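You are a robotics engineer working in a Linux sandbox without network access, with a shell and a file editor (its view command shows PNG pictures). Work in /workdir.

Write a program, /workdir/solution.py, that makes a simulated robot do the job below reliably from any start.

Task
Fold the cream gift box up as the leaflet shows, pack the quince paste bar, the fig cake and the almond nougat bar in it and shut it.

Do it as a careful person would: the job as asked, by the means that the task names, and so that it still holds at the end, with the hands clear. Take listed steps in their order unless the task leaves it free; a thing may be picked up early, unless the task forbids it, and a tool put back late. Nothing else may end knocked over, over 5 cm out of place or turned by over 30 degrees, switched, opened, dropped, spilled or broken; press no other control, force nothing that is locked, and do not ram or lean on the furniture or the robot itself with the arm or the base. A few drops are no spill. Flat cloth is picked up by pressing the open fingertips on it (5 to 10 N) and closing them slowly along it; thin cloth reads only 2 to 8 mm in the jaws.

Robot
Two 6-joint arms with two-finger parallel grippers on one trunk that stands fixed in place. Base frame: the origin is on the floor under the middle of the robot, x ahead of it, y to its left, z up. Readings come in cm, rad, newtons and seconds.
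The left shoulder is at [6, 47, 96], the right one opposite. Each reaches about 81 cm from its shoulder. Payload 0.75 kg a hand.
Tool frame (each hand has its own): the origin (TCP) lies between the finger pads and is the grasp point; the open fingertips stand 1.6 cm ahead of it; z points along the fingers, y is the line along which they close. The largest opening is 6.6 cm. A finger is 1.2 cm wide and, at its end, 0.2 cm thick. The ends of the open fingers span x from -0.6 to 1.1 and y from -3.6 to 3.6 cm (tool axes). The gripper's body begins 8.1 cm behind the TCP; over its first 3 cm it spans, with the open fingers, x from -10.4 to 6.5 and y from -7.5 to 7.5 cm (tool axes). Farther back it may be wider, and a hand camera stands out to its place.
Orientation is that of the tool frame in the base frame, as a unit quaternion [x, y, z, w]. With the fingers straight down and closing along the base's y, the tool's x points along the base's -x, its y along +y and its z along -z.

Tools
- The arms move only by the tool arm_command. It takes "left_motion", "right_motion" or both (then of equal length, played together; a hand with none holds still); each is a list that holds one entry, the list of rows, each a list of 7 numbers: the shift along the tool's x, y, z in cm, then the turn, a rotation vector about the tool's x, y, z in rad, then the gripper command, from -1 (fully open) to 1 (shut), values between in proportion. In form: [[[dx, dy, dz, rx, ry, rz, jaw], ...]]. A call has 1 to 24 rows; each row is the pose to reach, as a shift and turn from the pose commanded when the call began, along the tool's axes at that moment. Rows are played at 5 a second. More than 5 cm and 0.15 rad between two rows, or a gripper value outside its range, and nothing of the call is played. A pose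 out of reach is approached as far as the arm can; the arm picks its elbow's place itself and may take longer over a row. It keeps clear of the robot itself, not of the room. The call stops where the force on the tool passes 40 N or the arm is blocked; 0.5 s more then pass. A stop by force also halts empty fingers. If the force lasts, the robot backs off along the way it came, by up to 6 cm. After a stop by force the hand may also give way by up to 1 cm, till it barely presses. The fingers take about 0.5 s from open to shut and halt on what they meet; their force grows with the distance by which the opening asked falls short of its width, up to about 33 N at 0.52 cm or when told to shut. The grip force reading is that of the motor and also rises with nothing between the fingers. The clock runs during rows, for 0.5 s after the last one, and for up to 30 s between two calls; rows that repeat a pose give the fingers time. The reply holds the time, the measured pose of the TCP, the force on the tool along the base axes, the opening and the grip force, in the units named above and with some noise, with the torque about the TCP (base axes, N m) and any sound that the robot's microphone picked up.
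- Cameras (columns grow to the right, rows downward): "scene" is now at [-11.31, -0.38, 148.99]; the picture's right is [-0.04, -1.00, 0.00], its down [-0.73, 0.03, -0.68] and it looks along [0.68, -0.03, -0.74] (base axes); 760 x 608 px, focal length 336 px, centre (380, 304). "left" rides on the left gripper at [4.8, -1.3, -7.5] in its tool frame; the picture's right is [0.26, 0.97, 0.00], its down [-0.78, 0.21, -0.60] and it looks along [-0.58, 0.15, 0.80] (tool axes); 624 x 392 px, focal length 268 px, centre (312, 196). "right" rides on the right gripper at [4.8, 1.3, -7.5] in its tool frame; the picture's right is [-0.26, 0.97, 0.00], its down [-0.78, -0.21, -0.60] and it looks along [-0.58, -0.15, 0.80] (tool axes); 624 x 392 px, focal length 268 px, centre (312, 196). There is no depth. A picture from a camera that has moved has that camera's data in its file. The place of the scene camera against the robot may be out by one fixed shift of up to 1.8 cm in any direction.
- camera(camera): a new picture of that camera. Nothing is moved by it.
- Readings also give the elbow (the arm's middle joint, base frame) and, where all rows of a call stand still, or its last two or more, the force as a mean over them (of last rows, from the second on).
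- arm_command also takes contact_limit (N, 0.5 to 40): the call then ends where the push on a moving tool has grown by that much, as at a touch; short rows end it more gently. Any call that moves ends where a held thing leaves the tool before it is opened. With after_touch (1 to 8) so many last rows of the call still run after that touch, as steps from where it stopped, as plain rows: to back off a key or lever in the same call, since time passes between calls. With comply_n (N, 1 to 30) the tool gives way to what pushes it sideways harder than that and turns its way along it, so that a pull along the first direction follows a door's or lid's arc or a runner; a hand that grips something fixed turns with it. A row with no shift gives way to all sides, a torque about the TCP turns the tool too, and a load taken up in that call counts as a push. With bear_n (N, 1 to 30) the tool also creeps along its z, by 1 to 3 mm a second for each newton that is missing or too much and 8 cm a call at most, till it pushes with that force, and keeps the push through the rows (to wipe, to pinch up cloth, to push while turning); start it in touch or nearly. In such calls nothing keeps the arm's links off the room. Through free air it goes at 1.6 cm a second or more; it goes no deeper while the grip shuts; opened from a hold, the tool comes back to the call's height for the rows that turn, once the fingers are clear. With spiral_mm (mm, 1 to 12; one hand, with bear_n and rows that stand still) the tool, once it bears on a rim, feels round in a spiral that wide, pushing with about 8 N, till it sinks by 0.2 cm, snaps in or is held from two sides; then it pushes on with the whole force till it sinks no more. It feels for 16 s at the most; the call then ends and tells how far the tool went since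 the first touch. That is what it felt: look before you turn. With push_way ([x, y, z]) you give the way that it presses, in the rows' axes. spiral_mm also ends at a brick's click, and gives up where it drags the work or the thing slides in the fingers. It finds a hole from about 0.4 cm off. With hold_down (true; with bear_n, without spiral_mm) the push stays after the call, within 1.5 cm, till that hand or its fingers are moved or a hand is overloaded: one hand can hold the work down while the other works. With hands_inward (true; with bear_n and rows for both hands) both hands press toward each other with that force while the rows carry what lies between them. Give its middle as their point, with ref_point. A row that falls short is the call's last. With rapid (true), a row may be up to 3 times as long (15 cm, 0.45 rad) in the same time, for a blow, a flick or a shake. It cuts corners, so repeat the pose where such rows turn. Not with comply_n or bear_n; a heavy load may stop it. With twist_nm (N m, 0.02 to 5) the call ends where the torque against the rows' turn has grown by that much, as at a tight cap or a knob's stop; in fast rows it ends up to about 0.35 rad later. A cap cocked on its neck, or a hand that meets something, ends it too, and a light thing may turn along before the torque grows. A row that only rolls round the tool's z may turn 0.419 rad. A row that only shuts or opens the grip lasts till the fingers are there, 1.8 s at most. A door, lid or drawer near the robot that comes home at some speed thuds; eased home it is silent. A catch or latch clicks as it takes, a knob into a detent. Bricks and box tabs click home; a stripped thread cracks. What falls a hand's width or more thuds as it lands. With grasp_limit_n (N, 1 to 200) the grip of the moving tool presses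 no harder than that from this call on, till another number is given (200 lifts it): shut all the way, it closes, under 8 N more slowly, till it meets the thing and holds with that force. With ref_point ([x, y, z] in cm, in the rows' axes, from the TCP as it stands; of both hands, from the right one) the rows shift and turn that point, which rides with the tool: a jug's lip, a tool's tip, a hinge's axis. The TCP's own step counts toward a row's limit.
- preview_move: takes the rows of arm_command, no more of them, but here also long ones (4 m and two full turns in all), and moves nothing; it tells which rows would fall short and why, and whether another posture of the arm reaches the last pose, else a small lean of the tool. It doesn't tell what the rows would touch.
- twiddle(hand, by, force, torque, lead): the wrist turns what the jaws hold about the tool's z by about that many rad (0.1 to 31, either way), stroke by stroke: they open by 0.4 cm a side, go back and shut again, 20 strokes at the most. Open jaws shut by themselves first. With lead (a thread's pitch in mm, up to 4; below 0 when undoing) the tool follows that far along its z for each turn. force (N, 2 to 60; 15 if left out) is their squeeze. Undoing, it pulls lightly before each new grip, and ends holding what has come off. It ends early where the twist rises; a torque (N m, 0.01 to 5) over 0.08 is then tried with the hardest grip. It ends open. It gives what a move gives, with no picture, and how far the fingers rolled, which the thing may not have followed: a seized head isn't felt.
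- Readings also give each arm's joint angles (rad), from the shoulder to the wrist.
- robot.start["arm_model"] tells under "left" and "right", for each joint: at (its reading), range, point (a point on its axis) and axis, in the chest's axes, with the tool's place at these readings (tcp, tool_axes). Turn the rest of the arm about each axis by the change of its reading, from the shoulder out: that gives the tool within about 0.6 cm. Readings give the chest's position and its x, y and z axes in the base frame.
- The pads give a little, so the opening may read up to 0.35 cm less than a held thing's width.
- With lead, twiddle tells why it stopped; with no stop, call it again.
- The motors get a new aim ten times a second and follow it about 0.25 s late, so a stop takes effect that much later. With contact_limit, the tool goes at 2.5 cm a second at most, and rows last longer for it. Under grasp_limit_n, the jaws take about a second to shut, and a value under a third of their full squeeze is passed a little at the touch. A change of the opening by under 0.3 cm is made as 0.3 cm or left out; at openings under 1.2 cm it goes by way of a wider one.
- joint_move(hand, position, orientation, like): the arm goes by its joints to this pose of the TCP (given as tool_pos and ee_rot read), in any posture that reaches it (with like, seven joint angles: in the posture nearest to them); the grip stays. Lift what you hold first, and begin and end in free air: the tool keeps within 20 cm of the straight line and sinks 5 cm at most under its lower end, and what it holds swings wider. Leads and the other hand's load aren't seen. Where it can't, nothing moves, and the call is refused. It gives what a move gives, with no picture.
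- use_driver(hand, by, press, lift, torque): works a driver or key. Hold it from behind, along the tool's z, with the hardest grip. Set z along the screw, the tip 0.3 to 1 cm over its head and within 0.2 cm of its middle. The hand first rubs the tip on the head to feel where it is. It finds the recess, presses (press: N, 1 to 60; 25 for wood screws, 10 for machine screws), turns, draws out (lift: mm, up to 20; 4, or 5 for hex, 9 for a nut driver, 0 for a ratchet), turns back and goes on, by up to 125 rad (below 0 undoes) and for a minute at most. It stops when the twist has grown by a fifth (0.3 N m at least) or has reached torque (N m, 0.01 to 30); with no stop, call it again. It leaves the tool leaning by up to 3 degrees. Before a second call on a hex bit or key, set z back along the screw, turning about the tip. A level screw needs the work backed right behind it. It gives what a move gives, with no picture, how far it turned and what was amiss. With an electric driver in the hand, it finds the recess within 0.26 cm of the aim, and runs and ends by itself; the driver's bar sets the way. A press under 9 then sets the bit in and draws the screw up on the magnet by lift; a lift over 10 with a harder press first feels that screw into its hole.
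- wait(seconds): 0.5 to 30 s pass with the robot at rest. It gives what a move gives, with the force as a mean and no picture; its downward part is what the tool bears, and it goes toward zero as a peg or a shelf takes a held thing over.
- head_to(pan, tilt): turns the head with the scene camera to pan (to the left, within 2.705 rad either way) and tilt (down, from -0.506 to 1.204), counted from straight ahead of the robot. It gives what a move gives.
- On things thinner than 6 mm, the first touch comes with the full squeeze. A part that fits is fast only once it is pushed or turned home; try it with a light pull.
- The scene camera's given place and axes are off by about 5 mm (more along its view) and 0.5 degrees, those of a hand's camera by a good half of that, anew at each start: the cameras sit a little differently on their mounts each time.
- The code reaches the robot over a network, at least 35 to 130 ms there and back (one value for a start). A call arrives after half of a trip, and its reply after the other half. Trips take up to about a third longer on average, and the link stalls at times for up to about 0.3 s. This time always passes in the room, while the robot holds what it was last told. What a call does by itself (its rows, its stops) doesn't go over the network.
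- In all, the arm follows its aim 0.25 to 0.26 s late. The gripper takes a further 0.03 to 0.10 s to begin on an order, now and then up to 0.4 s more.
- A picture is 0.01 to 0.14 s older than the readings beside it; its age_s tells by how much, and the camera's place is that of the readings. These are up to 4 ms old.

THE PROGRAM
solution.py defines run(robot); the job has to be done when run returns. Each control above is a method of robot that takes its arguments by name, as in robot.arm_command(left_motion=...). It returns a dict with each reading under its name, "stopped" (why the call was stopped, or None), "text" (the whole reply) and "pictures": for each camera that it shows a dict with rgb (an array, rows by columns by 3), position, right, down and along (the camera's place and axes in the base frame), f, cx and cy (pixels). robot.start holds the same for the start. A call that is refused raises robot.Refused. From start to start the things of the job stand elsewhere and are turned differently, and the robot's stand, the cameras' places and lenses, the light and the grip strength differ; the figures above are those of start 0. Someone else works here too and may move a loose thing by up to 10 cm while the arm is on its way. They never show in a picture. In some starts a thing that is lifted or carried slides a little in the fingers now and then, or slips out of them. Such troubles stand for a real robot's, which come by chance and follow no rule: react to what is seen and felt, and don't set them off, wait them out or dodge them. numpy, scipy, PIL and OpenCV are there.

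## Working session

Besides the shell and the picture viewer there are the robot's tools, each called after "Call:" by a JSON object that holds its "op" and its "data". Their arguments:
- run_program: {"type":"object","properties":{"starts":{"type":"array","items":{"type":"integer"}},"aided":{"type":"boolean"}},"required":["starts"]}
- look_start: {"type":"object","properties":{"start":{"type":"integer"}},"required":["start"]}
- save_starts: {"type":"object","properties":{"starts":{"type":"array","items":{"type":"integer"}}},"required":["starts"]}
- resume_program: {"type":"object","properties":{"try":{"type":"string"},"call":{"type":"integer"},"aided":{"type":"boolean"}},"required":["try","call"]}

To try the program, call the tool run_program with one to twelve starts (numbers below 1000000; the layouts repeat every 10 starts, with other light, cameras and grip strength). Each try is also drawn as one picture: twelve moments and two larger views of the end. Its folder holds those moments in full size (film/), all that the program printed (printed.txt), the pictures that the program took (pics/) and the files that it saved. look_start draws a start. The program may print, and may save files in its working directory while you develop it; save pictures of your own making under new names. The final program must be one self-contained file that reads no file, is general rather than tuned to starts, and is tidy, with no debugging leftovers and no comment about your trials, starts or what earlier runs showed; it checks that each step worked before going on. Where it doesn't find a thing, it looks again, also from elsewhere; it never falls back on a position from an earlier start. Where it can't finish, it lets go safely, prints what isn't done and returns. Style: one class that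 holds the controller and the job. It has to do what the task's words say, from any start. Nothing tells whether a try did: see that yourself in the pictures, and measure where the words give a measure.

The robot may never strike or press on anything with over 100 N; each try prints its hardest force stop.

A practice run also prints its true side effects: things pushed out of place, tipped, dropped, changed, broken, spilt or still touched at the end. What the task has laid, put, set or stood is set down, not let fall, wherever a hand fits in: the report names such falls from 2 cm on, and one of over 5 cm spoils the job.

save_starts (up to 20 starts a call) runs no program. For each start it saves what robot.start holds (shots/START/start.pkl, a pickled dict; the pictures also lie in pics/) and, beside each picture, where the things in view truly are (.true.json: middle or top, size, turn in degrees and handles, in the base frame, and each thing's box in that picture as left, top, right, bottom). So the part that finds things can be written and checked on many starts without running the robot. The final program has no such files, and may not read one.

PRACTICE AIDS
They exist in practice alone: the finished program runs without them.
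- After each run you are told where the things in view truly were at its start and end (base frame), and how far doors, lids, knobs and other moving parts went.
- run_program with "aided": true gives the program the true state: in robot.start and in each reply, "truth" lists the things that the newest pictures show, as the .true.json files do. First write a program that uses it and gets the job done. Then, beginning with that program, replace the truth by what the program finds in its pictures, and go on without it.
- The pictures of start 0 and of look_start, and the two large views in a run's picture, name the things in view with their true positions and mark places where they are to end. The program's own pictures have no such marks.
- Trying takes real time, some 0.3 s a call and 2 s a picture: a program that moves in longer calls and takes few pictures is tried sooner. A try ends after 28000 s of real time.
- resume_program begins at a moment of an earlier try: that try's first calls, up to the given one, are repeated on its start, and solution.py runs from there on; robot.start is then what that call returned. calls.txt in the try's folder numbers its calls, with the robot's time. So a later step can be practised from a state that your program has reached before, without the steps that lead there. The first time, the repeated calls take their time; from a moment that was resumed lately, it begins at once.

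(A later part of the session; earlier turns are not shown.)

```bash
cd /workdir && cat src/b_core.py
```

```text
def to_table(view, pose, height, key, cell=0.5):
    """A layer of the view as a map of the plane at this height: rows along x, columns along y."""
    x, y = np.meshgrid(np.arange(*MAP_X, cell), np.arange(*MAP_Y, cell), indexing="ij")
    return sample(view[key], project(view, pose, np.stack([x, y, np.full_like(x, height)], -1)))


MAP_X, MAP_Y = (-10.0, 95.0), (-70.0, 70.0)
WORK_YAW = -90.0  # the lid points away from the robot
PRESS_POINTS = [np.array([side * u, v, CARD]) for side in (-1, 1) for u, v in (
    (19, 0), (13, 0), (12.7, -8.3), (12.7, 8.3), (11.3, 18), (6, 24.5), (7, -8.4), (7, 13), (7, 0))]
BLANK_MIDDLE = np.array([0.0, 6.0, 0.0])
HOLD_FORCE = 17.0
WORK_X = 37.5  # where the middle of the box stands while it is folded up
SLOTS = (-5.4, 0.0, 5.4)  # u of the packets in the box
ASIDE = np.array([22.0, -3.0, 15.0])  # where a hand is clear of the box, in the box frame


class BoxPacker:
    """Drives both arms and does the job."""

    def __init__(self, robot):
        self.robot = robot
        self.reading = robot.start
        self.offset = {hand: np.zeros(6) for hand in HANDS}  # true joint angles less the readings
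        self.mount_error = {camera: np.zeros(6) for camera in (*HANDS, "scene")}
        self.white = {}
        self.goal, self.aim, self.way, self.push, self.jaw = {}, {}, {}, {}, {}
        for hand in HANDS:
            self.resync(hand)
            self.jaw[hand] = self.width(hand)
        self.sightings, self.fingertips, self.stations = [], [], []
        self.origin, self.yaw, self.folds = np.zeros(3), 0.0, {}
        self.clicks, self.latched = 0, set()

    # ------------------------------------------------------------------------------------ motion

    def joints(self, hand):
        return np.array(self.reading[f"{hand}_joint angles"])[[0, 1, 3, 4, 5, 6]]

    def width(self, hand):
        return self.reading[f"{hand}_gripper_width"]

    def where(self, hand):
        return forward(hand, self.joints(hand) + self.offset[hand])

    def resync(self, hand):
        """Takes the arm's measured posture as its commanded one, as the robot does after a stop."""
        self.goal[hand] = self.joints(hand) + self.offset[hand]
        self.aim[hand] = self.joints(hand) - JOINT_SAG
        self.way[hand], self.push[hand] = np.zeros(6), np.zeros(3)

    def rows(self, hand, waypoints, step):
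        """Straight lines through the waypoints (tip, axes, jaw, push), cut into rows; None keeps a value."""
        last = [*forward(hand, self.goal[hand]), self.jaw[hand], self.push[hand]]
        rows = []
        for waypoint in waypoints:
            tip, axes, jaw, push = [old if new is None else np.asarray(new, float)
                                    for old, new in itertools.zip_longest(last, waypoint)]
            turn = to_rotvec(last[1].T @ axes)
            count = int(np.ceil(max(1, np.linalg.norm(tip - last[0]) / step - 1e-6, np.linalg.norm(turn) / 0.11,
                                    np.linalg.norm(push - last[3]) / 5)))
            for part in np.arange(1, count + 1) / count:
                q = inverse(hand, last[0] + part * (tip - last[0]), last[1] @ from_rotvec(part * turn))
                rows.append((q, last[2] + part * (jaw - last[2]), last[3] + part * (push - last[3])))
            last = [tip, axes, jaw, push]
        return rows

    def joint_rows(self, hand, tip, axes, jaw):
        """Rows for a straight flight in which the wrist's joints turn evenly, so that it cannot flip."""
        start, end = self.goal[hand], inverse(hand, tip, axes)
        first = last = forward(hand, start)
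        rows, q = [], start
        for part in np.linspace(0, 1, 300)[1:-1]:
            q = q + (end - start) / 299
            q[:3] += np.linalg.solve(levers(hand, q)[:3].T, first[0] + part * (tip - first[0]) - forward(hand, q)[0])
            pose = forward(hand, q)
            if np.linalg.norm(pose[0] - last[0]) > 3.0 or np.linalg.norm(to_rotvec(last[1].T @ pose[1])) > 0.1:
                rows.append((q, jaw, np.zeros(3)))
                last = pose
        return rows + [(end, jaw, np.zeros(3))]

    def play(self, paths, hold=0, settle=False, **options):
        """Plays rows on one arm or both, leading each joint by its friction; False after a stop."""
        length = max(map(len, paths.values())) + hold
        for first in range(0, length, 24):
            motions = {}
            for hand, path in paths.items():
                tip0, axes0 = forward(hand, self.aim[hand])
                motion = []
                for k in range(first, min(first + 24, length)):
                    q, jaw, push = path[min(k, len(path) - 1)]
                    self.way[hand] = np.clip(self.way[hand] + (q - self.goal[hand]) / 0.002, -1, 1)
                    self.aim[hand] = (q - self.offset[hand] - JOINT_SAG + JOINT_LAG * self.way[hand]
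                                      + levers(hand, q) @ push / 100 / JOINT_STIFFNESS)
                    self.goal[hand], self.jaw[hand], self.push[hand] = q, float(jaw), push
                    tip, axes = forward(hand, self.aim[hand])
                    shift = axes0.T @ (tip - axes @ TIP - tip0) + TIP
                    motion.append(np.r_[shift, to_rotvec(axes0.T @ axes), np.clip(1 - 2 * jaw / OPEN, -1, 1)].tolist())
                motions[f"{hand}_motion"] = [motion]
            self.reading = self.robot.arm_command(**motions, **options)
            self.clicks += self.reading["text"].partition("heard:")[2].count("click")
            if self.reading["stopped"] or "out of reach" in self.reading["text"]:
                for hand in paths:
                    self.resync(hand)
                return False
        if settle:
            for hand in paths:
                error = self.joints(hand) + self.offset[hand] - self.goal[hand]
                self.aim[hand] = self.aim[hand] + 0.7 * error * (abs(self.way[hand]) > 0.99)
        return True

    def move(self, hand, *waypoints, step=3.0, **options):
        return self.play({hand: self.rows(hand, waypoints, step)}, **options)

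    def move_both(self, waypoints, step=3.0, **options):
        """Moves the hands together, so that they pass each of their waypoints at the same time."""
        return self.play({hand: self.rows(hand, points, step) for hand, points in waypoints.items()}, **options)

    def fly(self, targets):
        """Takes hands through free air to (tip, axes, jaw)."""
        paths = {}
        for hand, target in targets.items():
            try:
                paths[hand] = self.rows(hand, [target], 3.5)
                if abs(np.diff([self.goal[hand]] + [row[0] for row in paths[hand]], axis=0)).max() > 0.3:
                    raise OutOfReach("the wrist would flip")
            except OutOfReach:
                paths[hand] = self.joint_rows(hand, *target[:3])
        if not self.play(paths, hold=1, settle=True):
            raise Failure("an arm was stopped on its way")

    def at(self, point):
        return self.origin + rz(self.yaw) @ point

    def pose(self, hand, point, axes, jaw=0.0, finger=(0, 0, 0), push=(0, 0, 0)):
        """A waypoint from values in the box frame, given as for the right hand and mirrored for the left.

        The point is midway between the fingertips, or on the one that lies more in the direction finger.
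        """
        flip = rz(self.yaw) @ np.diag([HANDS[hand], 1.0, 1.0])
        tip = point - axes[:, 1] * np.sign(axes[:, 1] @ finger) * jaw / 2
        return self.origin + flip @ tip, flip @ axes @ np.diag([1.0, HANDS[hand], 1.0]), jaw, flip @ push

    def room_pose(self, hand, point, azimuth, elevation, roll=0.0):
        """The same from values in the base frame, with the height counted from the table."""
        flip = MIRROR if hand == "left" else np.eye(3)
        return flip @ point + self.origin[2] * UP, flip @ lean(azimuth, elevation, roll) @ flip

    def park(self):
        self.fly({hand: (*self.room_pose(hand, (27, -41, 99 - self.origin[2]), -160, 85), OPEN) for hand in HANDS})

    # ------------------------------------------------------------------------------------ seeing

    def take(self, camera):
        """A new picture, white-balanced and split into the layers that the searches use."""
        picture = self.robot.camera(camera=camera)["pictures"][camera]
        rgb = gaussian_filter(picture["rgb"].astype(np.float32), (0.7, 0.7, 0))
        bright = (rgb[..., 0] > 150) & (rgb[..., 2] > 0.64 * rgb[..., 0])
        if camera not in self.white and bright.sum() > 3000:
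            self.white[camera] = np.median(rgb[bright], 0)
        red, green, blue = np.moveaxis(rgb * 205 / self.white.get(camera, np.array([210, 200, 180])), -1, 0)
        axes = Rotation.from_matrix(np.column_stack([picture[key] for key in ("right", "down", "along")])).as_matrix()
        view = {"camera": camera, "f": picture["f"], "centre": np.array([picture["cx"], picture["cy"]]) - 0.5,
                "mount": (np.array(picture["position"]), axes), "q": None,
                "red": red, "green": green, "blue": blue,
                "card": np.float32((blue > 0.66 * red) & (red > 78) & (green > 0.8 * red)),
                "wood": np.float32((blue < 0.6 * red) & (red > 40) & (green < 0.88 * red))}
        if camera in HANDS:
            view["q"] = self.joints(camera)
            tip, tool = forward(camera, view["q"])
            view["mount"] = (tool.T @ (view["mount"][0] - tip) + TIP, tool.T @ axes)
        return view

    @staticmethod
    def mounted(view, error):
        return view["mount"][0] + error[:3], view["mount"][1] @ from_rotvec(error[3:])

    def camera_pose(self, view, offset=None, mount_error=None):
        """Where the camera truly was, in the base frame."""
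        camera = view["camera"]
        position, axes = self.mounted(view, (mount_error or self.mount_error)[camera])
        if camera not in HANDS:
            return position, axes
        tip, tool = forward(camera, view["q"] + (offset or self.offset)[camera])
        return tip + tool @ (position - TIP), tool @ axes

    @staticmethod
    def in_box_frame(pose, origin, yaw):
        return rz(-yaw) @ (pose[0] - origin), rz(-yaw) @ pose[1]

    def search_blank(self, view):
        """Looks for the flat blank's shape all over the table, and for the table's height by its size."""
        pose, best = self.camera_pose(view), (0.0, None, None)
        heights = [self.origin[2]] if self.stations else np.arange(66.0, 84.0, 2.0)
        shapes = {}
        for yaw in range(-180, 180, 4):
            shape = np.zeros((65, 65), np.uint8)
            for panel in PANELS.values():
                cv2.fillConvexPoly(shape, np.int32(((panel[3] @ rz(yaw).T)[:, 1::-1] + 32) * 16), 1, shift=4)
            ring = cv2.dilate(shape, np.ones((7, 7), np.uint8)) - shape
            shapes[yaw] = np.float32(shape / shape.sum() - ring / ring.sum())
        for height in heights:
            signs = np.float32(to_table(view, pose, height, "card", 1.0) - to_table(view, pose, height, "wood", 1.0))
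            for yaw, shape in shapes.items():
                _, score, _, (column, row) = cv2.minMaxLoc(cv2.matchTemplate(signs, shape, cv2.TM_CCORR))
                if score > best[0]:
                    best = (score, np.array([MAP_X[0] + row + 32, MAP_Y[0] + column + 32, height]), yaw)
        if best[0] < 0.85:
            return False
        _, self.origin, self.yaw = best
        return self.track([view], reaches=(6, 4, 3, 2), slack=2.0) > 60

    def track(self, views, free=(), reaches=(12, 8, 5, 3, 2), slack=1.0):
        """Refines the box's place and the folds named in free; returns how many edge points agree."""
        cameras = [self.camera_pose(view) for view in views]

        def unpack(x):
            return (self.origin + [x[0], x[1], 0], self.yaw + x[2],
                    {**self.folds, **{name: self.folds.get(name, 0.0) + d for name, d in zip(free, x[3:])}})

        def state(x):
            origin, yaw, folds = unpack(x)
            return [self.in_box_frame(camera, origin, yaw) for camera in cameras], folds

        x, _, fitting = align(views, state, np.r_[slack, slack, 3 * slack, [6.0] * len(free)], reaches)
        self.origin, self.yaw, self.folds = unpack(x)
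        return fitting

    def sight(self, view):
        """Notes where the camera stood against the flat blank, and where it saw the fingertips."""
        position, axes = self.in_box_frame(self.camera_pose(view), self.origin, self.yaw)
        own = view["camera"] in HANDS

        def state(x):
            return [(position + x[:3], from_rotvec(x[3:]) @ axes)], {}

        spread = [1.0] * 3 + [0.06] * 3 if own else [3.0] * 3 + [0.04] * 3
        x, covariance, fitting = align([view], state, np.array(spread),
                                       (35, 25, 15, 8, 5, 3, 2) if own else (6, 4, 3, 2))
        note = {key: view[key] for key in ("camera", "q", "mount", "f", "centre")}
        if fitting > 45:
            noise = np.diag(np.square([0.05] * 3 + [0.002] * 3)) if own else 0.0
            self.sightings.append({**note, "pose": state(x)[0][0], "station": len(self.stations) - 1,
                                   "weight": np.linalg.inv(np.linalg.cholesky(covariance + noise))})
        if own and self.width(view["camera"]) > OPEN - 0.1:
            for outline in FINGER_OUTLINES * [1, HANDS[view["camera"]], 1]:
                pixels = project(view, view["mount"], outline)
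                self.fingertips.append({**note, "point": outline[1:3].mean(0), "pixel": find_finger(view, pixels)
                                        + project(view, view["mount"], outline[1:3].mean(0))})

    def calibrate(self):
        """Fits joint offsets, camera mounts, table height and the blank's places to all the sightings."""
        spread = np.r_[[0.04] * 12, ([0.25] * 3 + [0.005] * 3) * 2, [1.2] * 3 + [0.009] * 3]

        def unpack(x):
            return (dict(zip(HANDS, x[:12].reshape(2, 6))), dict(zip(self.mount_error, x[12:30].reshape(3, 6))),
                    x[30], x[31:].reshape(-1, 3))

        def errors(x):
            offset, mount_error, height, stations = unpack(x)
            rows = [x[:30] / spread]
            for note in self.sightings:
                bx, by, yaw = stations[note["station"]]
                position, axes = self.in_box_frame(self.camera_pose(note, offset, mount_error), [bx, by, height], yaw)
                rows.append(note["weight"] @ np.r_[position - note["pose"][0], to_rotvec(axes @ note["pose"][1].T)])
            for note in self.fingertips:
                mount = self.mounted(note, mount_error[note["camera"]])
                rows.append((project(note, mount, note["point"]) - note["pixel"]) / 1.5)
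            return np.concatenate(rows)

        start = np.r_[np.ravel(list(self.offset.values())), np.ravel(list(self.mount_error.values())),
                      self.origin[2], np.ravel(self.stations)]
        fit = least_squares(errors, start, loss="soft_l1", f_scale=2.0, x_scale="jac", max_nfev=30)
        offset, self.mount_error, height, stations = unpack(fit.x)
        for hand in HANDS:
            self.goal[hand] = self.goal[hand] + offset[hand] - self.offset[hand]
        self.offset, self.stations = offset, list(stations)
        self.origin, self.yaw = np.array([*stations[-1][:2], height]), stations[-1][2]
        return fit

    def find_blank(self):
        """Finds the flat blank in the scene camera, moving the arms out of the way if need be."""
        for attempt in range(3):
            view = self.take("scene")
            if self.search_blank(view):
                return view
            self.fly({hand: (*self.room_pose(hand, (26, -44, 99 + 3 * attempt - self.origin[2]), -170, 85), OPEN) for hand in HANDS})
        raise Failure("the flat box is not to be seen")

    def survey(self, poses):
        """Takes pictures of the blank from these poses of both hands and calibrates the robot with them."""
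        for _ in range(3):
            view = self.find_blank()
            origin, yaw, count = self.origin, self.yaw, len(self.sightings)
            self.stations.append(np.array([*origin[:2], yaw]))
            self.sight(view)
            for pose in poses:
                self.fly({hand: (*self.room_pose(hand, *pose), OPEN) for hand in HANDS})
                for hand in HANDS:
                    self.sight(self.take(hand))
            self.park()
            self.find_blank()
            if np.linalg.norm(self.origin - origin) < 0.3 and abs(wrap(self.yaw - yaw)) < 1.0:
                return self.calibrate()
            del self.sightings[count:], self.stations[-1]
        raise Failure("the box does not lie still")

    def map_table(self, view):
        """Notes the part of the table that is seen to be there, and where the things at its back begin."""
        pose = self.camera_pose(view)
        wood = np.uint8(to_table(view, pose, self.origin[2], "wood", 1.0) > 0.5)
        _, labels, stats, _ = cv2.connectedComponentsWithStats(cv2.morphologyEx(wood, cv2.MORPH_OPEN, np.ones((3, 3))))
        rows, columns = np.nonzero(labels == 1 + np.argmax(stats[1:, cv2.CC_STAT_AREA]))
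        self.table = cv2.convexHull(np.float32(np.c_[rows + MAP_X[0], columns + MAP_Y[0]]))
        blank = silhouette(view, self.in_box_frame(pose, self.origin, self.yaw), self.folds)
        view["other"] = view["card"] * (1 - cv2.dilate(blank, np.ones((7, 7), np.uint8)))
        x = np.arange(*MAP_X, 0.5)
        middle = abs(np.arange(*MAP_Y, 0.5)) < 25
        blocked = (to_table(view, pose, self.origin[2], "other")[:, middle] > 0.5).sum(1) > 16
        self.far = x[np.argmax((blocked & (x > 50)) | (x > 80))]

    # ------------------------------------------------------------------------- moving the blank

    def blank_path(self, middle, turn, count):
        """The blank's origin and yaw while its middle goes straight to this place and it turns so far."""
        start = self.at(BLANK_MIDDLE)
        return [(start + part * (middle - start) - rz(self.yaw + part * turn) @ BLANK_MIDDLE, self.yaw + part * turn)
                for part in np.linspace(0, 1, count)]

    def plan_drag(self, middle, turn):
        """The two points, as far apart as can be, by which the hands can take the blank along that path."""
        path = self.blank_path(middle, turn, 4)
        farthest = [(origin + RIM[::4, 0] @ rz(yaw).T)[:, 0].max() for origin, yaw in path]
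        if max(farthest) > max(self.far - 1.0, farthest[0] + 0.1):
            return None
        tracks = {hand: [] for hand in HANDS}
        for hand, point in itertools.product(HANDS, PRESS_POINTS):
            track = np.array([origin + rz(yaw) @ point for origin, yaw in path])
            try:
                for tip in track:
                    inverse(hand, tip, self.drag_axes(hand))
            except OutOfReach:
                continue
            if all(tip[0] > 28 and cv2.pointPolygonTest(self.table, tuple(map(float, tip[:2])), True) > 1 for tip in track):
                tracks[hand].append((point, track))
        pairs = [(np.linalg.norm(a - b), {"left": a, "right": b})
                 for (a, left), (b, right) in itertools.product(tracks["left"], tracks["right"])
                 if (left - right)[:, 1].min() > 9]
        apart, points = max(pairs, key=lambda pair: pair[0], default=(0, None))
        return points if apart > 22 or abs(turn) < 15 else None

    def drag_axes(self, hand):
        return self.room_pose(hand, (0, 0, 0), -112, 58)[1]

    def drag(self, points, middle, turn):
        """Presses two fingertips on the blank and slides it over the table."""
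        path = self.blank_path(middle, turn, 9)
        tracks = {hand: np.array([origin + rz(yaw) @ point for origin, yaw in path]) + 0.3 * UP
                  for hand, point in points.items()}
        self.fly({hand: (track[0] + 7 * UP, self.drag_axes(hand), 0.0) for hand, track in tracks.items()})
        self.move_both({hand: [(track[0] + 1.5 * UP,)] for hand, track in tracks.items()}, step=1.5, settle=True)
        self.move_both({hand: [(track[0],), (None, None, None, -10 * UP)] for hand, track in tracks.items()}, step=0.5)
        pace = max(np.linalg.norm(np.diff(track, axis=0), axis=1).max() for track in tracks.values())
        paths = {}
        for hand, track in tracks.items():
            fine = np.array([np.interp(np.linspace(0, 8, int(8 * pace) + 4), range(9), c) for c in track.T]).T
            paths[hand] = [(b, None, None, 5 * (b - a) / (np.linalg.norm(b - a) + 0.05) - 10 * UP)
                           for a, b in zip(fine, fine[1:])]
        self.play({hand: [(inverse(hand, tip, self.drag_axes(hand)), 0.0, push) for tip, _, _, push in path]
                   for hand, path in paths.items()}, hold=1)
        self.move_both({hand: [(self.where(hand)[0], None, None, np.zeros(3)), (self.where(hand)[0] + 7 * UP,)]
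                        for hand in HANDS}, step=2.0)
        self.origin, self.yaw = path[-1]

    def place_blank(self):
        """Slides and turns the flat blank to where both arms can work on it, with its lid away from the robot."""
        for _ in range(12):
            self.map_table(self.find_blank())
            goal = np.array([min(self.far - 22.5, 44.0), 0.0, self.origin[2]])
            pivot = np.array([min(self.far - 26.5, 43.0), 0.0, self.origin[2]])
            needed = wrap(WORK_YAW - self.yaw)
            if abs(needed) < 4 and np.linalg.norm(self.at(BLANK_MIDDLE) - goal) < 1.6:
                return
            for limit in (60, 48, 36, 24, 12, 0):
                turn = np.clip(needed, -limit, limit)
                middle = goal if turn == needed else pivot
                points = self.plan_drag(middle, turn)
                if points:
                    self.drag(points, middle, turn)
                    self.park()
                    break
        raise Failure("the flat box could not be brought into place")

    def prepare(self):
        self.robot.head_to(pan=0.0, tilt=0.95)
        self.park()
        self.survey([((36, -14, 20), -130, 85, 0), ((42, -15, 16), -100, 62, 35), ((33, -13, 17), -130, 60, 80)])
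        self.map_table(self.find_blank())
        self.mark("surveyed")
        self.clear_room()
        self.mark("cleared")
        self.place_blank()
        self.survey([((38, -17, 9), -90, 35, 90), ((48, -14, 11), -90, 45, 90), ((36, -11, 11), -110, 65, 0),
                     ((38, -12, 13), -150, 55, 60)])
```

```bash
cd /workdir && cat src/c_fold.py
```

```text
    # ----------------------------------------------------------------------------------- folding

    def outline_in(self, view, folds):
        return silhouette(view, self.in_box_frame(self.camera_pose(view), self.origin, self.yaw), {**self.folds, **folds})

    def confirm(self):
        """Makes sure, just before a hand touches it, that the box is still in its place."""
        view = self.take("scene")
        inside = cv2.erode(self.outline_in(view, {}), np.ones((5, 5), np.uint8))
        bare, card = ((view[key] * inside).sum() for key in ("wood", "card"))
        self.bare = bare / (bare + card + 1)
        if bare > 0.12 * (bare + card) + 40:
            raise Failure("the box has moved")

    def locate(self, view):
        """Finds the box in the scene camera after it may have been pushed some way from where it was."""
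        camera, margin, best = self.camera_pose(view), 60, None
        for turn in range(-45, 46, 3):
            mask = silhouette(view, self.in_box_frame(camera, self.origin, self.yaw + turn), self.folds)
            grown = cv2.dilate(mask, np.ones((7, 7), np.uint8))
            x, y, w, h = cv2.boundingRect(grown)
            shape = np.float32(grown)[y:y + h, x:x + w] - 2 * mask[y:y + h, x:x + w]
            wood = np.pad(view["wood"], margin)[y:y + h + 2 * margin, x:x + w + 2 * margin]
            _, score, _, corner = cv2.minMaxLoc(cv2.matchTemplate(wood, shape, cv2.TM_CCORR))
            if best is None or score > best[0]:
                best = (score, turn, np.array(corner) - margin)
        pixel = project(view, camera, self.origin) + best[2]
        self.origin, self.yaw = on_plane(view, camera, pixel, self.origin[2]), self.yaw + best[1]
        self.track([view], reaches=(5, 4, 3, 2))

    def evidence(self, view):
        """For each pixel, how much it speaks for the box being there: card where the table should be, or wood."""
        pixels = np.dstack(np.mgrid[:view["card"].shape[0], :view["card"].shape[1]][::-1])
        x, y, _ = np.moveaxis(on_plane(view, self.camera_pose(view), pixels, self.origin[2]), -1, 0)
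        scale = 1.0 if view["camera"] == "scene" else 0.25
        return scale * (view["card"] * ((x > STAND[0]) & (x < self.far - 1) & (abs(y) < 40)) - view["wood"])

    def inspect(self, *names):
        """Looks at the box with all three cameras, and measures where it is and how far these creases are folded."""
        self.arrive({hand: self.pose(hand, ASIDE, lean(0, 85), OPEN) for hand in HANDS})
        views = [self.take(camera) for camera in ("scene", *HANDS)]
        self.keep(views, names)
        signs, expected = [self.evidence(view) for view in views], dict(self.folds)
        for _ in range(2):
            self.locate(views[0])
            for name in names:
                self.folds[name] = float(max(range(0, 121, 4), key=lambda fold: sum(
                    (self.outline_in(view, {name: fold}) * sign).sum() for view, sign in zip(views, signs))
                    - 0.5 * abs(fold - expected.get(name, 0))))
        self.track(views, names, reaches=(8, 5, 3, 2))

    def withdraw(self, hand, *steps):
        """Takes the hand away by these steps in the box frame, without turning it."""
        tip = forward(hand, self.goal[hand])[0]
        ways = np.cumsum([(0, 0, 0), *steps], 0) * [HANDS[hand], 1, 1] @ rz(self.yaw).T
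        self.move(hand, *[(tip + way, None, None, np.zeros(3)) for way in ways], step=2.5)

    def arrive(self, targets):
        """Takes hands to these waypoints; one that has to turn far does so out at the side of the box."""
        aside = {}
        for hand, (tip, axes, jaw, _) in targets.items():
            if abs(inverse(hand, tip, axes) - self.goal[hand])[3:].max() > 0.7:
                aside[hand] = (self.pose(hand, ASIDE, np.eye(3))[0], axes, jaw)
        if aside:
            self.move_both({hand: [(target[0],)] for hand, target in aside.items()}, step=4.0)
            self.fly(aside)
        self.fly(targets)

    def hold_down(self, hand, u, v, axes, jaw=0.0, above=8.0):
        """Presses the fingertips on a flat part of the box."""
        def at(z, force=0.0):
            return self.pose(hand, np.array([u, v, CARD + 0.5 * abs(axes[2, 0]) + z]), axes, jaw, push=-force * UP)
        self.arrive({hand: at(above)})
        self.confirm()
        self.move(hand, at(1.0), step=2.0, settle=True)
        self.move(hand, at(0), at(0, HOLD_FORCE), step=0.5)

    def work(self, hand, waypoints, step, share=0.7):
        """Moves one hand while the other holds the box down and takes this share of the push."""
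        holder, rows = OTHER[hand], self.rows(hand, waypoints, step)
        brace = [(self.goal[holder], self.jaw[holder], self.push[holder] * UP - share * push * [1, 1, 0])
                 for _, _, push in rows]
        if not self.play({hand: rows, holder: brace}):
            raise Failure(f"the {hand} hand was stopped")

    def prise(self, hand, edge, outward, axes, radius, angle, force):
        """Lifts a flap off the table by the friction of one fingertip, pressed hard against its edge."""
        way = rz(outward) @ [1, 0, 0]

        def at(out, up, push=(0, 0, 0)):
            point = np.array([*edge, 0.2 * np.hypot(*axes[:2, 2])]) + out * way + up * UP
            return self.pose(hand, point, axes, OPEN, way, push)

        def arc(a, push):
            return at(radius * (cosd(a) - 1), radius * sind(a), -push * (cosd(a) * way + sind(a) * UP))

        self.arrive({hand: at(0.9, 4)})
        self.track([self.take(hand)], reaches=(8, 5, 3, 2), slack=0.3)
        self.move(hand, at(0.85, 0.8), step=1.5, settle=True)
        self.work(hand, [at(0.8, 0), at(0.8, 0, -4 * UP), at(0, 0, -4 * UP)]
                  + [at(0, 0, -4 * UP - force * part * way) for part in (0.2, 0.4, 0.6, 0.8, 1)], 0.25)
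        self.work(hand, [at(0, 0, -2 * UP - force * way)] + [arc(a, force) for a in np.linspace(0, angle, 5)], 0.3)
        self.work(hand, [arc(angle, 0), at(1.5, radius * sind(angle))], 1.0)

    def raise_front(self):
        """Prises up the right front ear, slips a finger under it to the front wall and lifts that."""
        axes = lean(-20, 30, 90)

        def at(u, fold, radius=4.6, inward=0.0, force=0.0):
            point = [u, -HALF_DEPTH, 0.15] + rx(-fold) @ [0, -radius, -0.55 * sind(fold)]
            return self.pose("right", point, axes, OPEN, -UP, force * rx(-fold) @ UP - [inward, 0, 0])

        self.hold_down("left", -3.0, -4.9, lean(22, 50))
        self.prise("right", (15.5, -7.9), 0, lean(0, 78, 90), 5.5, 30, 14)
        self.note("prised", "right front ear", cams=["right"])
        self.arrive({"right": self.pose("right", np.array([17.0, -9.7, 3]), axes, OPEN, -UP)})
        self.move("right", at(16.5, 12, 4.2), settle=True)
        self.work("right", [at(16.2, 0, 4.2), at(10.5, 0), at(10.3, 0, inward=4)], 0.5)
        self.work("right", [at(10.0, 8, inward=7, force=8), at(9.2, 14, inward=7, force=9), at(8.5, 22, inward=6, force=9)], 0.3)
        self.note("under", "front", "right front ear", cams=["right"])
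        self.work("right", [at(8.2, fold, inward=2, force=9) for fold in range(30, 61, 10)], 0.8)
        self.note("60", "front", "right front ear", cams=["right"])
        self.work("right", [at(8.2, fold, inward=2, force=9) for fold in range(70, 91, 10)], 0.8)
        self.note("pushed", "front", "right front ear", cams=["right"])
        self.work("right", [at(8.2, 65), at(8.2, 35), at(8.2, 20), at(17, 20)], 2.0)
        self.folds.update({"front": 42.0, "right front ear": 12.0})
        self.withdraw("left", (2, 2, 9), (18, 0, 2))
        self.withdraw("right", (4, 0, 8))

    def on_front(self, fold, jaw, radius=2.9, shift=(0, 0, 0), force=0.0, slope=None):
        """The right hand's waypoint with its jaws astride the front wall.

        They lie in the wall's plane; or they keep this slope, with the outer fingertip on the wall.
        """
        point = np.add([5.0, -HALF_DEPTH, CARD / 2], shift) + rx(-fold) @ [0, -radius, 0]
        axes = rx(90 - (slope or fold)) @ ry(20) @ lean(-90, 90, -90)
        return self.pose("right", point, axes, jaw, FRONT * bool(slope), -force * UP)

    def check_pinch(self, hand, layers=1):
        if self.width(hand) < (layers - 0.75) * CARD:
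            raise Failure(f"the {hand} hand has missed the card")

    def pinch_front(self):
        """Takes the box by its front wall and sets it square in front of the robot; returns the wall's fold."""
        fold = max(self.folds["front"], 78)
        shift = (0, -3.0 * sind(max(70 - self.folds["front"], 0)), 0)
        jaw, deep = (4.0, 2.8) if self.latched else (5.6, 2.0)
        self.arrive({"right": self.on_front(fold, jaw, 9.0, shift)})
        self.confirm()
        self.move("right", self.on_front(fold, jaw, deep, shift), step=1.5)
        self.move("right", self.on_front(fold, 0.0, deep + 0.4, shift), self.on_front(fold, 0.0, 2.9, shift), hold=2)
        self.note("pinched %.2f" % self.width("right"), "front")
        self.check_pinch("right")
        self.origin, self.yaw = np.array([WORK_X, 0.0, self.origin[2]]), WORK_YAW
        self.move("right", self.on_front(fold, 0.0), step=1.0)
        return fold

    def release_front(self, fold):
        self.move("right", self.on_front(fold, 0.0), step=1.5)
        self.move("right", self.on_front(fold, 4.0), self.on_front(fold, 4.0), self.on_front(fold, 4.0, 9.0))

    def fold_front(self):
        """Bends the front wall nearly flat on the floor, so that it springs back to upright."""
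        def press(fold, force):
            return self.on_front(fold, np.interp(fold, (120, 165), (0, 3.4)), force=force,
                                 slope=np.interp(fold, (120, 165), (120, 88)))

        self.move("right", *[self.on_front(fold, 0.0, force=4) for fold in np.linspace(self.pinch_front(), 120, 5)])
        self.move("right", *[press(fold, 8) for fold in range(125, 171, 5)], hold=2)
        self.note("turned", "front")
        self.move("right", *[press(fold, 2) for fold in (160, 150)],
                  *[self.on_front(fold, 3.4, slope=88) for fold in (135, 115, 95, 70)], self.on_front(85, 3.4, 9.0), step=1.0)
        self.folds["front"] = 86.0
        self.note("rest", "front")

    def fold_back(self):
        """Lifts the box by its front wall to get the jaws round a wing of the lid, and swings the back wall up by that."""
        def on_wing(fold, jaw, force=0.0):
            normal, bend = rx(fold) @ UP, np.interp(fold, (15, 60), (35, 18))
            point = rx(fold) @ ([9.2, 11.8, 0] + ry(-bend) @ [0.4, 0, 0]) + [0, HALF_DEPTH, 0]
            axes = rx(min(fold, 85)) @ ry(-bend) @ lean(np.interp(fold, (15, 70), (0, 18)), 0, 90)
            return self.pose("left", point, axes, jaw, -normal, force * normal)

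        def on_lid(fold, u=8.0, force=0.0):
            normal = rx(fold) @ UP
            point = rx(fold) @ [u, 11.0, -np.interp(fold, (85, 150), (0, 0.6))] + [0, HALF_DEPTH, 0]
            slant, bend = np.interp(fold, (60, 100, 145), (16, 18, 38)), np.interp(fold, (60, 145), (10, 0))
            return self.pose("left", point, rx(min(fold, 85)) @ ry(-bend) @ lean(slant, 0, 90), OPEN, -normal, force * normal)

        def under(u, z):
            return self.pose("left", np.array([u, 17.5, z]), lean(0, 35, 90), 5.6, -UP)

        self.pinch_front()
        self.move("right", self.on_front(78, 0.0, shift=9 * UP), step=2.0)
        self.arrive({"left": under(17.5, 3.5)})
        self.move("left", under(16.5, 0.5), under(9.8, 0.5), step=1.5)
        self.note("under", "front", "back", "left wing")
        self.move("right", self.on_front(82, 0.0), step=1.5)
        self.move("left", under(9.8, 1.2), on_wing(8, 0.0), hold=2)
        self.note("pinched %.2f" % self.width("left"), "front", "back", "left wing")
        self.release_front(84)
        self.check_pinch("left")
        self.folds.update({"back": 8.0, "left wing": 30.0})
        self.hold_down("right", 0, -0.5, lean(-10, 55))
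        self.work("left", [on_wing(8, 1.5)] + [on_wing(fold, 2.0, force=3) for fold in range(20, 91, 10)], 1.5)
        self.note("pushed", "back", "lid", "left wing")
        self.work("left", [on_wing(fold, 3.0) for fold in range(80, 39, -10)], 2.5)
        self.folds.update({"back": 44.0, "left wing": 18.0})
        self.withdraw("right", (0, 0, 8))
        self.hold_down("right", 14.5, -2.5, lean(0, 45), 5.0)
        self.work("left", [on_lid(40)] + [on_lid(fold, force=3) for fold in range(56, 157, 10)] + [on_lid(160, force=9)] * 3, 1.5)
        self.note("pushed", "back", "lid", "left wing", "front")
        self.work("left", [on_lid(fold) for fold in range(150, 69, -10)] + [on_lid(70, 17.5)], 2.5)
        self.folds["back"] = 81.0
        self.note("back done", "back", "lid", "left wing", "front")
        self.withdraw("right", (0, 0, 8))

    def fold_ears(self, hand):
        """Pushes the ears on one side far inward, while the other hand holds the box down by its flat side."""
        self.hold_down(OTHER[hand], 14.0, 0.0, lean(0, 45), OPEN)
        for wall, side in (("back", 1), ("front", -1)):
            def at(angle, reach=3.9):
                turn, shift = panel_frames({**self.folds, f"right {wall} ear": angle})[f"right {wall} ear"]
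                point = [9.98 + reach, side * np.interp(angle, (40, 150), (8.9, 7.1)), -0.15]
                return self.pose(hand, turn @ point + shift, lean(-10 * side, 34, 25 - 10 * side))
            self.arrive({hand: at(-25, 8.5)})
            self.work(hand, [at(-25, 4.6)] + [at(angle) for angle in range(-10, 156, 15)], 1.0)
            self.note("pushed", wall, f"{hand} {wall} ear")
            self.work(hand, [at(angle) for angle in (120, 95, 70)] + [at(50, 9)], 2.0)
            self.folds[f"{hand} {wall} ear"] = 75.0
        self.withdraw(OTHER[hand], (0, 0, 8))

    def on_side(self, hand, folds, elevation, jaw, finger, radius, force=0.0, drag=0.0):
        """The waypoint with one fingertip on the outside of a side's inner wall, at these folds of its three creases."""
        turn, shift = panel_frames(dict(zip(("right outer", "right top", "right inner"), folds)))["right inner"]
        axes = rx(np.interp(elevation, (45, 62, 85), (0, 7, 21))) @ lean(0, elevation, 90)
        return self.pose(hand, turn @ [16.3 + radius, -0.8, -0.1] + shift, axes, jaw, finger * np.array([1, 0, -1]),
                         turn @ [drag, 0, force])

    def hold_floor(self, hand):
        self.hold_down(hand, 3.5, -1.0, lean(-24, 62, 160))

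    def raise_side(self, hand):
        """Prises up the edge of a side, slips a finger under it and swings the side upright."""
        names = [f"{hand} {part}" for part in ("outer", "top", "inner", "front ear", "back ear")] + ["front", "back"]

        def under(u, z, force=0.0):
            return self.pose(hand, np.array([u, 0, z]), lean(0, 28, 90), OPEN, -UP, -force * UP)

        self.hold_floor(OTHER[hand])
        self.prise(hand, (21.6, 0), 0, lean(0, 80, 90), 5.7, 50, 14)
        self.note("prised", *names[:3])
        self.arrive({hand: under(23.5, 3.5)})
        self.move(hand, under(23.2, 1.0), step=1.5, settle=True)
        self.work(hand, [under(23.0, 0.2), under(22.9, 0.2, 4), under(22.8, 0.2, 4), under(19.3, 0.2, 3)], 0.5)
        self.work(hand, [self.on_side(hand, (outer, outer / 12, outer / 12), 28, OPEN, 1, 3.2, 2) for outer in range(10, 91, 10)], 1.5)
        self.note("up", *names)
        self.work(hand, [self.on_side(hand, (outer, 0, 0), 28, OPEN, 1, 3.2) for outer in (70, 50, 35)]
                  + [self.on_side(hand, (30, 0, 0), 35, OPEN, 1, 9.5)], 2.5)
        self.folds[f"{hand} outer"] = 43.0
        self.withdraw(OTHER[hand], (2, -1, 9))
        self.withdraw(hand, (0, 0, 6))

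    def roll_side(self, hand):
        """Pushes a side upright with one finger, just above its top strip so that the strip bends first."""
        names = [f"{hand} {part}" for part in ("outer", "top", "inner")] + ["front", "back"]
        start = (min(self.folds[f"{hand} outer"] - 9, 34), 0, 0)
        self.arrive({hand: self.on_side(hand, start, 35, 4.5, -1, 9.5)})
        self.work(hand, [self.on_side(hand, start, 35, 4.5, -1, 1.8)]
                  + [self.on_side(hand, (outer, 5, 8), 20 + outer / 3, 4.5, -1, 2.4 - outer / 53, 2) for outer in range(45, 91, 15)], 1.5)
        self.note(f"upright {self.tipbox(hand)}", *names)
        self.work(hand, [self.on_side(hand, (90, top, 14 + top / 4), 50 + top / 2, 4.5, -1, 0.7, 12) for top in (10, 22, 34, 46)], 0.3)
        self.work(hand, [(None, None, None, -10 * UP)], 0.3)
        self.folds.update({f"{hand} outer": 89.0, f"{hand} top": 46.0, f"{hand} inner": 25.0,
                           f"{hand} front ear": 89.0, f"{hand} back ear": 89.0})
        self.note(f"level {self.tipbox(hand)}", *names)

    def lock_side(self, hand):
        """Rolls the inner wall down over the ears, squeezes it upright and slides its tabs into their slots."""
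        names = [f"{hand} {part}" for part in ("outer", "top", "inner")] + ["front", "back"]

        def at(top, inner, elevation, jaw, radius, force=0.0, drag=0.0):
            return self.on_side(hand, (90, top, inner), elevation, jaw, -1, radius, force, drag)

        self.move(hand, at(62, 26, 80, 4.5, 0.7, 14), at(80, 27, 86, 4.5, 0.7, 14, 2), at(98, 28, 90, 4.5, 0.8, 14, 4), step=0.3)
        self.note(f"top {self.tipbox(hand)}", *names)
        self.move(hand, at(98, 36, 90, 4.5, 1.6, 7, 6), at(98, 44, 93, 4.5, 2.8, 4, 4),
                  at(98, 53, 97, 4.2, 4.1, 2, 3), at(98, 58, 97, 3.8, 4.1, 2), step=0.3)
        self.note("astride", *names)
        self.clicks = 0
        self.move(hand, at(84, 80, 97, 2.8, 4.1, 0, -2), at(68, 103, 97, 2.0, 4.1, 0, -2), step=0.3)
        self.move(hand, (*at(64, 116, 97, 1.45, 4.1)[:2], 0.0, np.zeros(3)), hold=4)
        self.note("squeezed %.2f" % self.width(hand), *names)
        tip, axes, _, _ = at(70, 110, 92, 1.0, 3.9)
        for grip in (7, 12, 17):
            self.move(hand, (tip, axes, None, np.zeros(3)), hold=3, step=0.2, grasp_limit_n=4)
            self.move(hand, (tip,), hold=3, grasp_limit_n=grip)
            self.note("gripped %.2f %s" % (self.width(hand), self.tipbox(hand)), *names)
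            self.move(hand, (tip - 0.3 * UP, None, None, -1.7 * grip * UP), hold=2, step=0.2)
            self.note("slid %.2f %s" % (self.width(hand), self.tipbox(hand)), *names)
            if self.clicks >= 2:
                break
        self.move(hand, (tip, None, 3.0, np.zeros(3)), hold=2, grasp_limit_n=200)
        self.move(hand, (tip + 5 * UP, None, 4.0), (tip + 8 * UP, None, OPEN), step=2.0)
        self.folds.update({f"{hand} outer": 90.0, f"{hand} top": 82.0, f"{hand} inner": 98.0})
        self.note("released", *names)
        if self.clicks >= 2:
            self.latched.add(hand)

    def on_ears(self, hand, fold, bias, above=0.0, force=0.0):
        """The waypoint with a fingertip on the top edge of either ear, when both walls are folded so far."""
        turn, shift = panel_frames({"back": fold, "right back ear": 75})["right back ear"]
        u, v, z = turn @ [14.3, 9.92, CARD / 2] + shift
        tilt = np.interp(fold, (76, 90), (0, 10))
        return self.pose(hand, np.array([u - 0.035 * force, bias, z + above - 0.3]), rx(tilt) @ lean(0, 90),
                         min(2 * v - 0.2, OPEN), push=-force * UP)

    def press_ears(self, hand, bias=0.65):
        """Holds the front and back walls upright by pressing a fingertip on the top edge of either ear."""
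        names = ["front", "back", f"{hand} front ear", f"{hand} back ear"]
        self.arrive({hand: self.on_ears(hand, 68, bias, 5)})
        self.move(hand, self.on_ears(hand, 68, bias, 1.2), step=1.5, settle=True)
        self.move(hand, self.on_ears(hand, 68, bias), self.on_ears(hand, 68, bias, force=20), step=0.5)
        self.note("touch", *names, cams=[hand])
        self.move(hand, *[self.on_ears(hand, fold, bias, force=25) for fold in range(71, 90, 3)], hold=1)
        self.note("pressed", *names, cams=[hand])
        self.folds.update(front=90.0, back=89.0)

    def close_side(self, hand):
        """Rolls a side over the ears and latches it; for the first one, the other hand holds the walls upright."""
        holder = OTHER[hand]
        self.hold_floor(holder)
        self.roll_side(hand)
        self.lock_side(hand)
        self.withdraw(holder, (0, -1, 9))
        self.folds.update(front=88.0, back=88.0)
```

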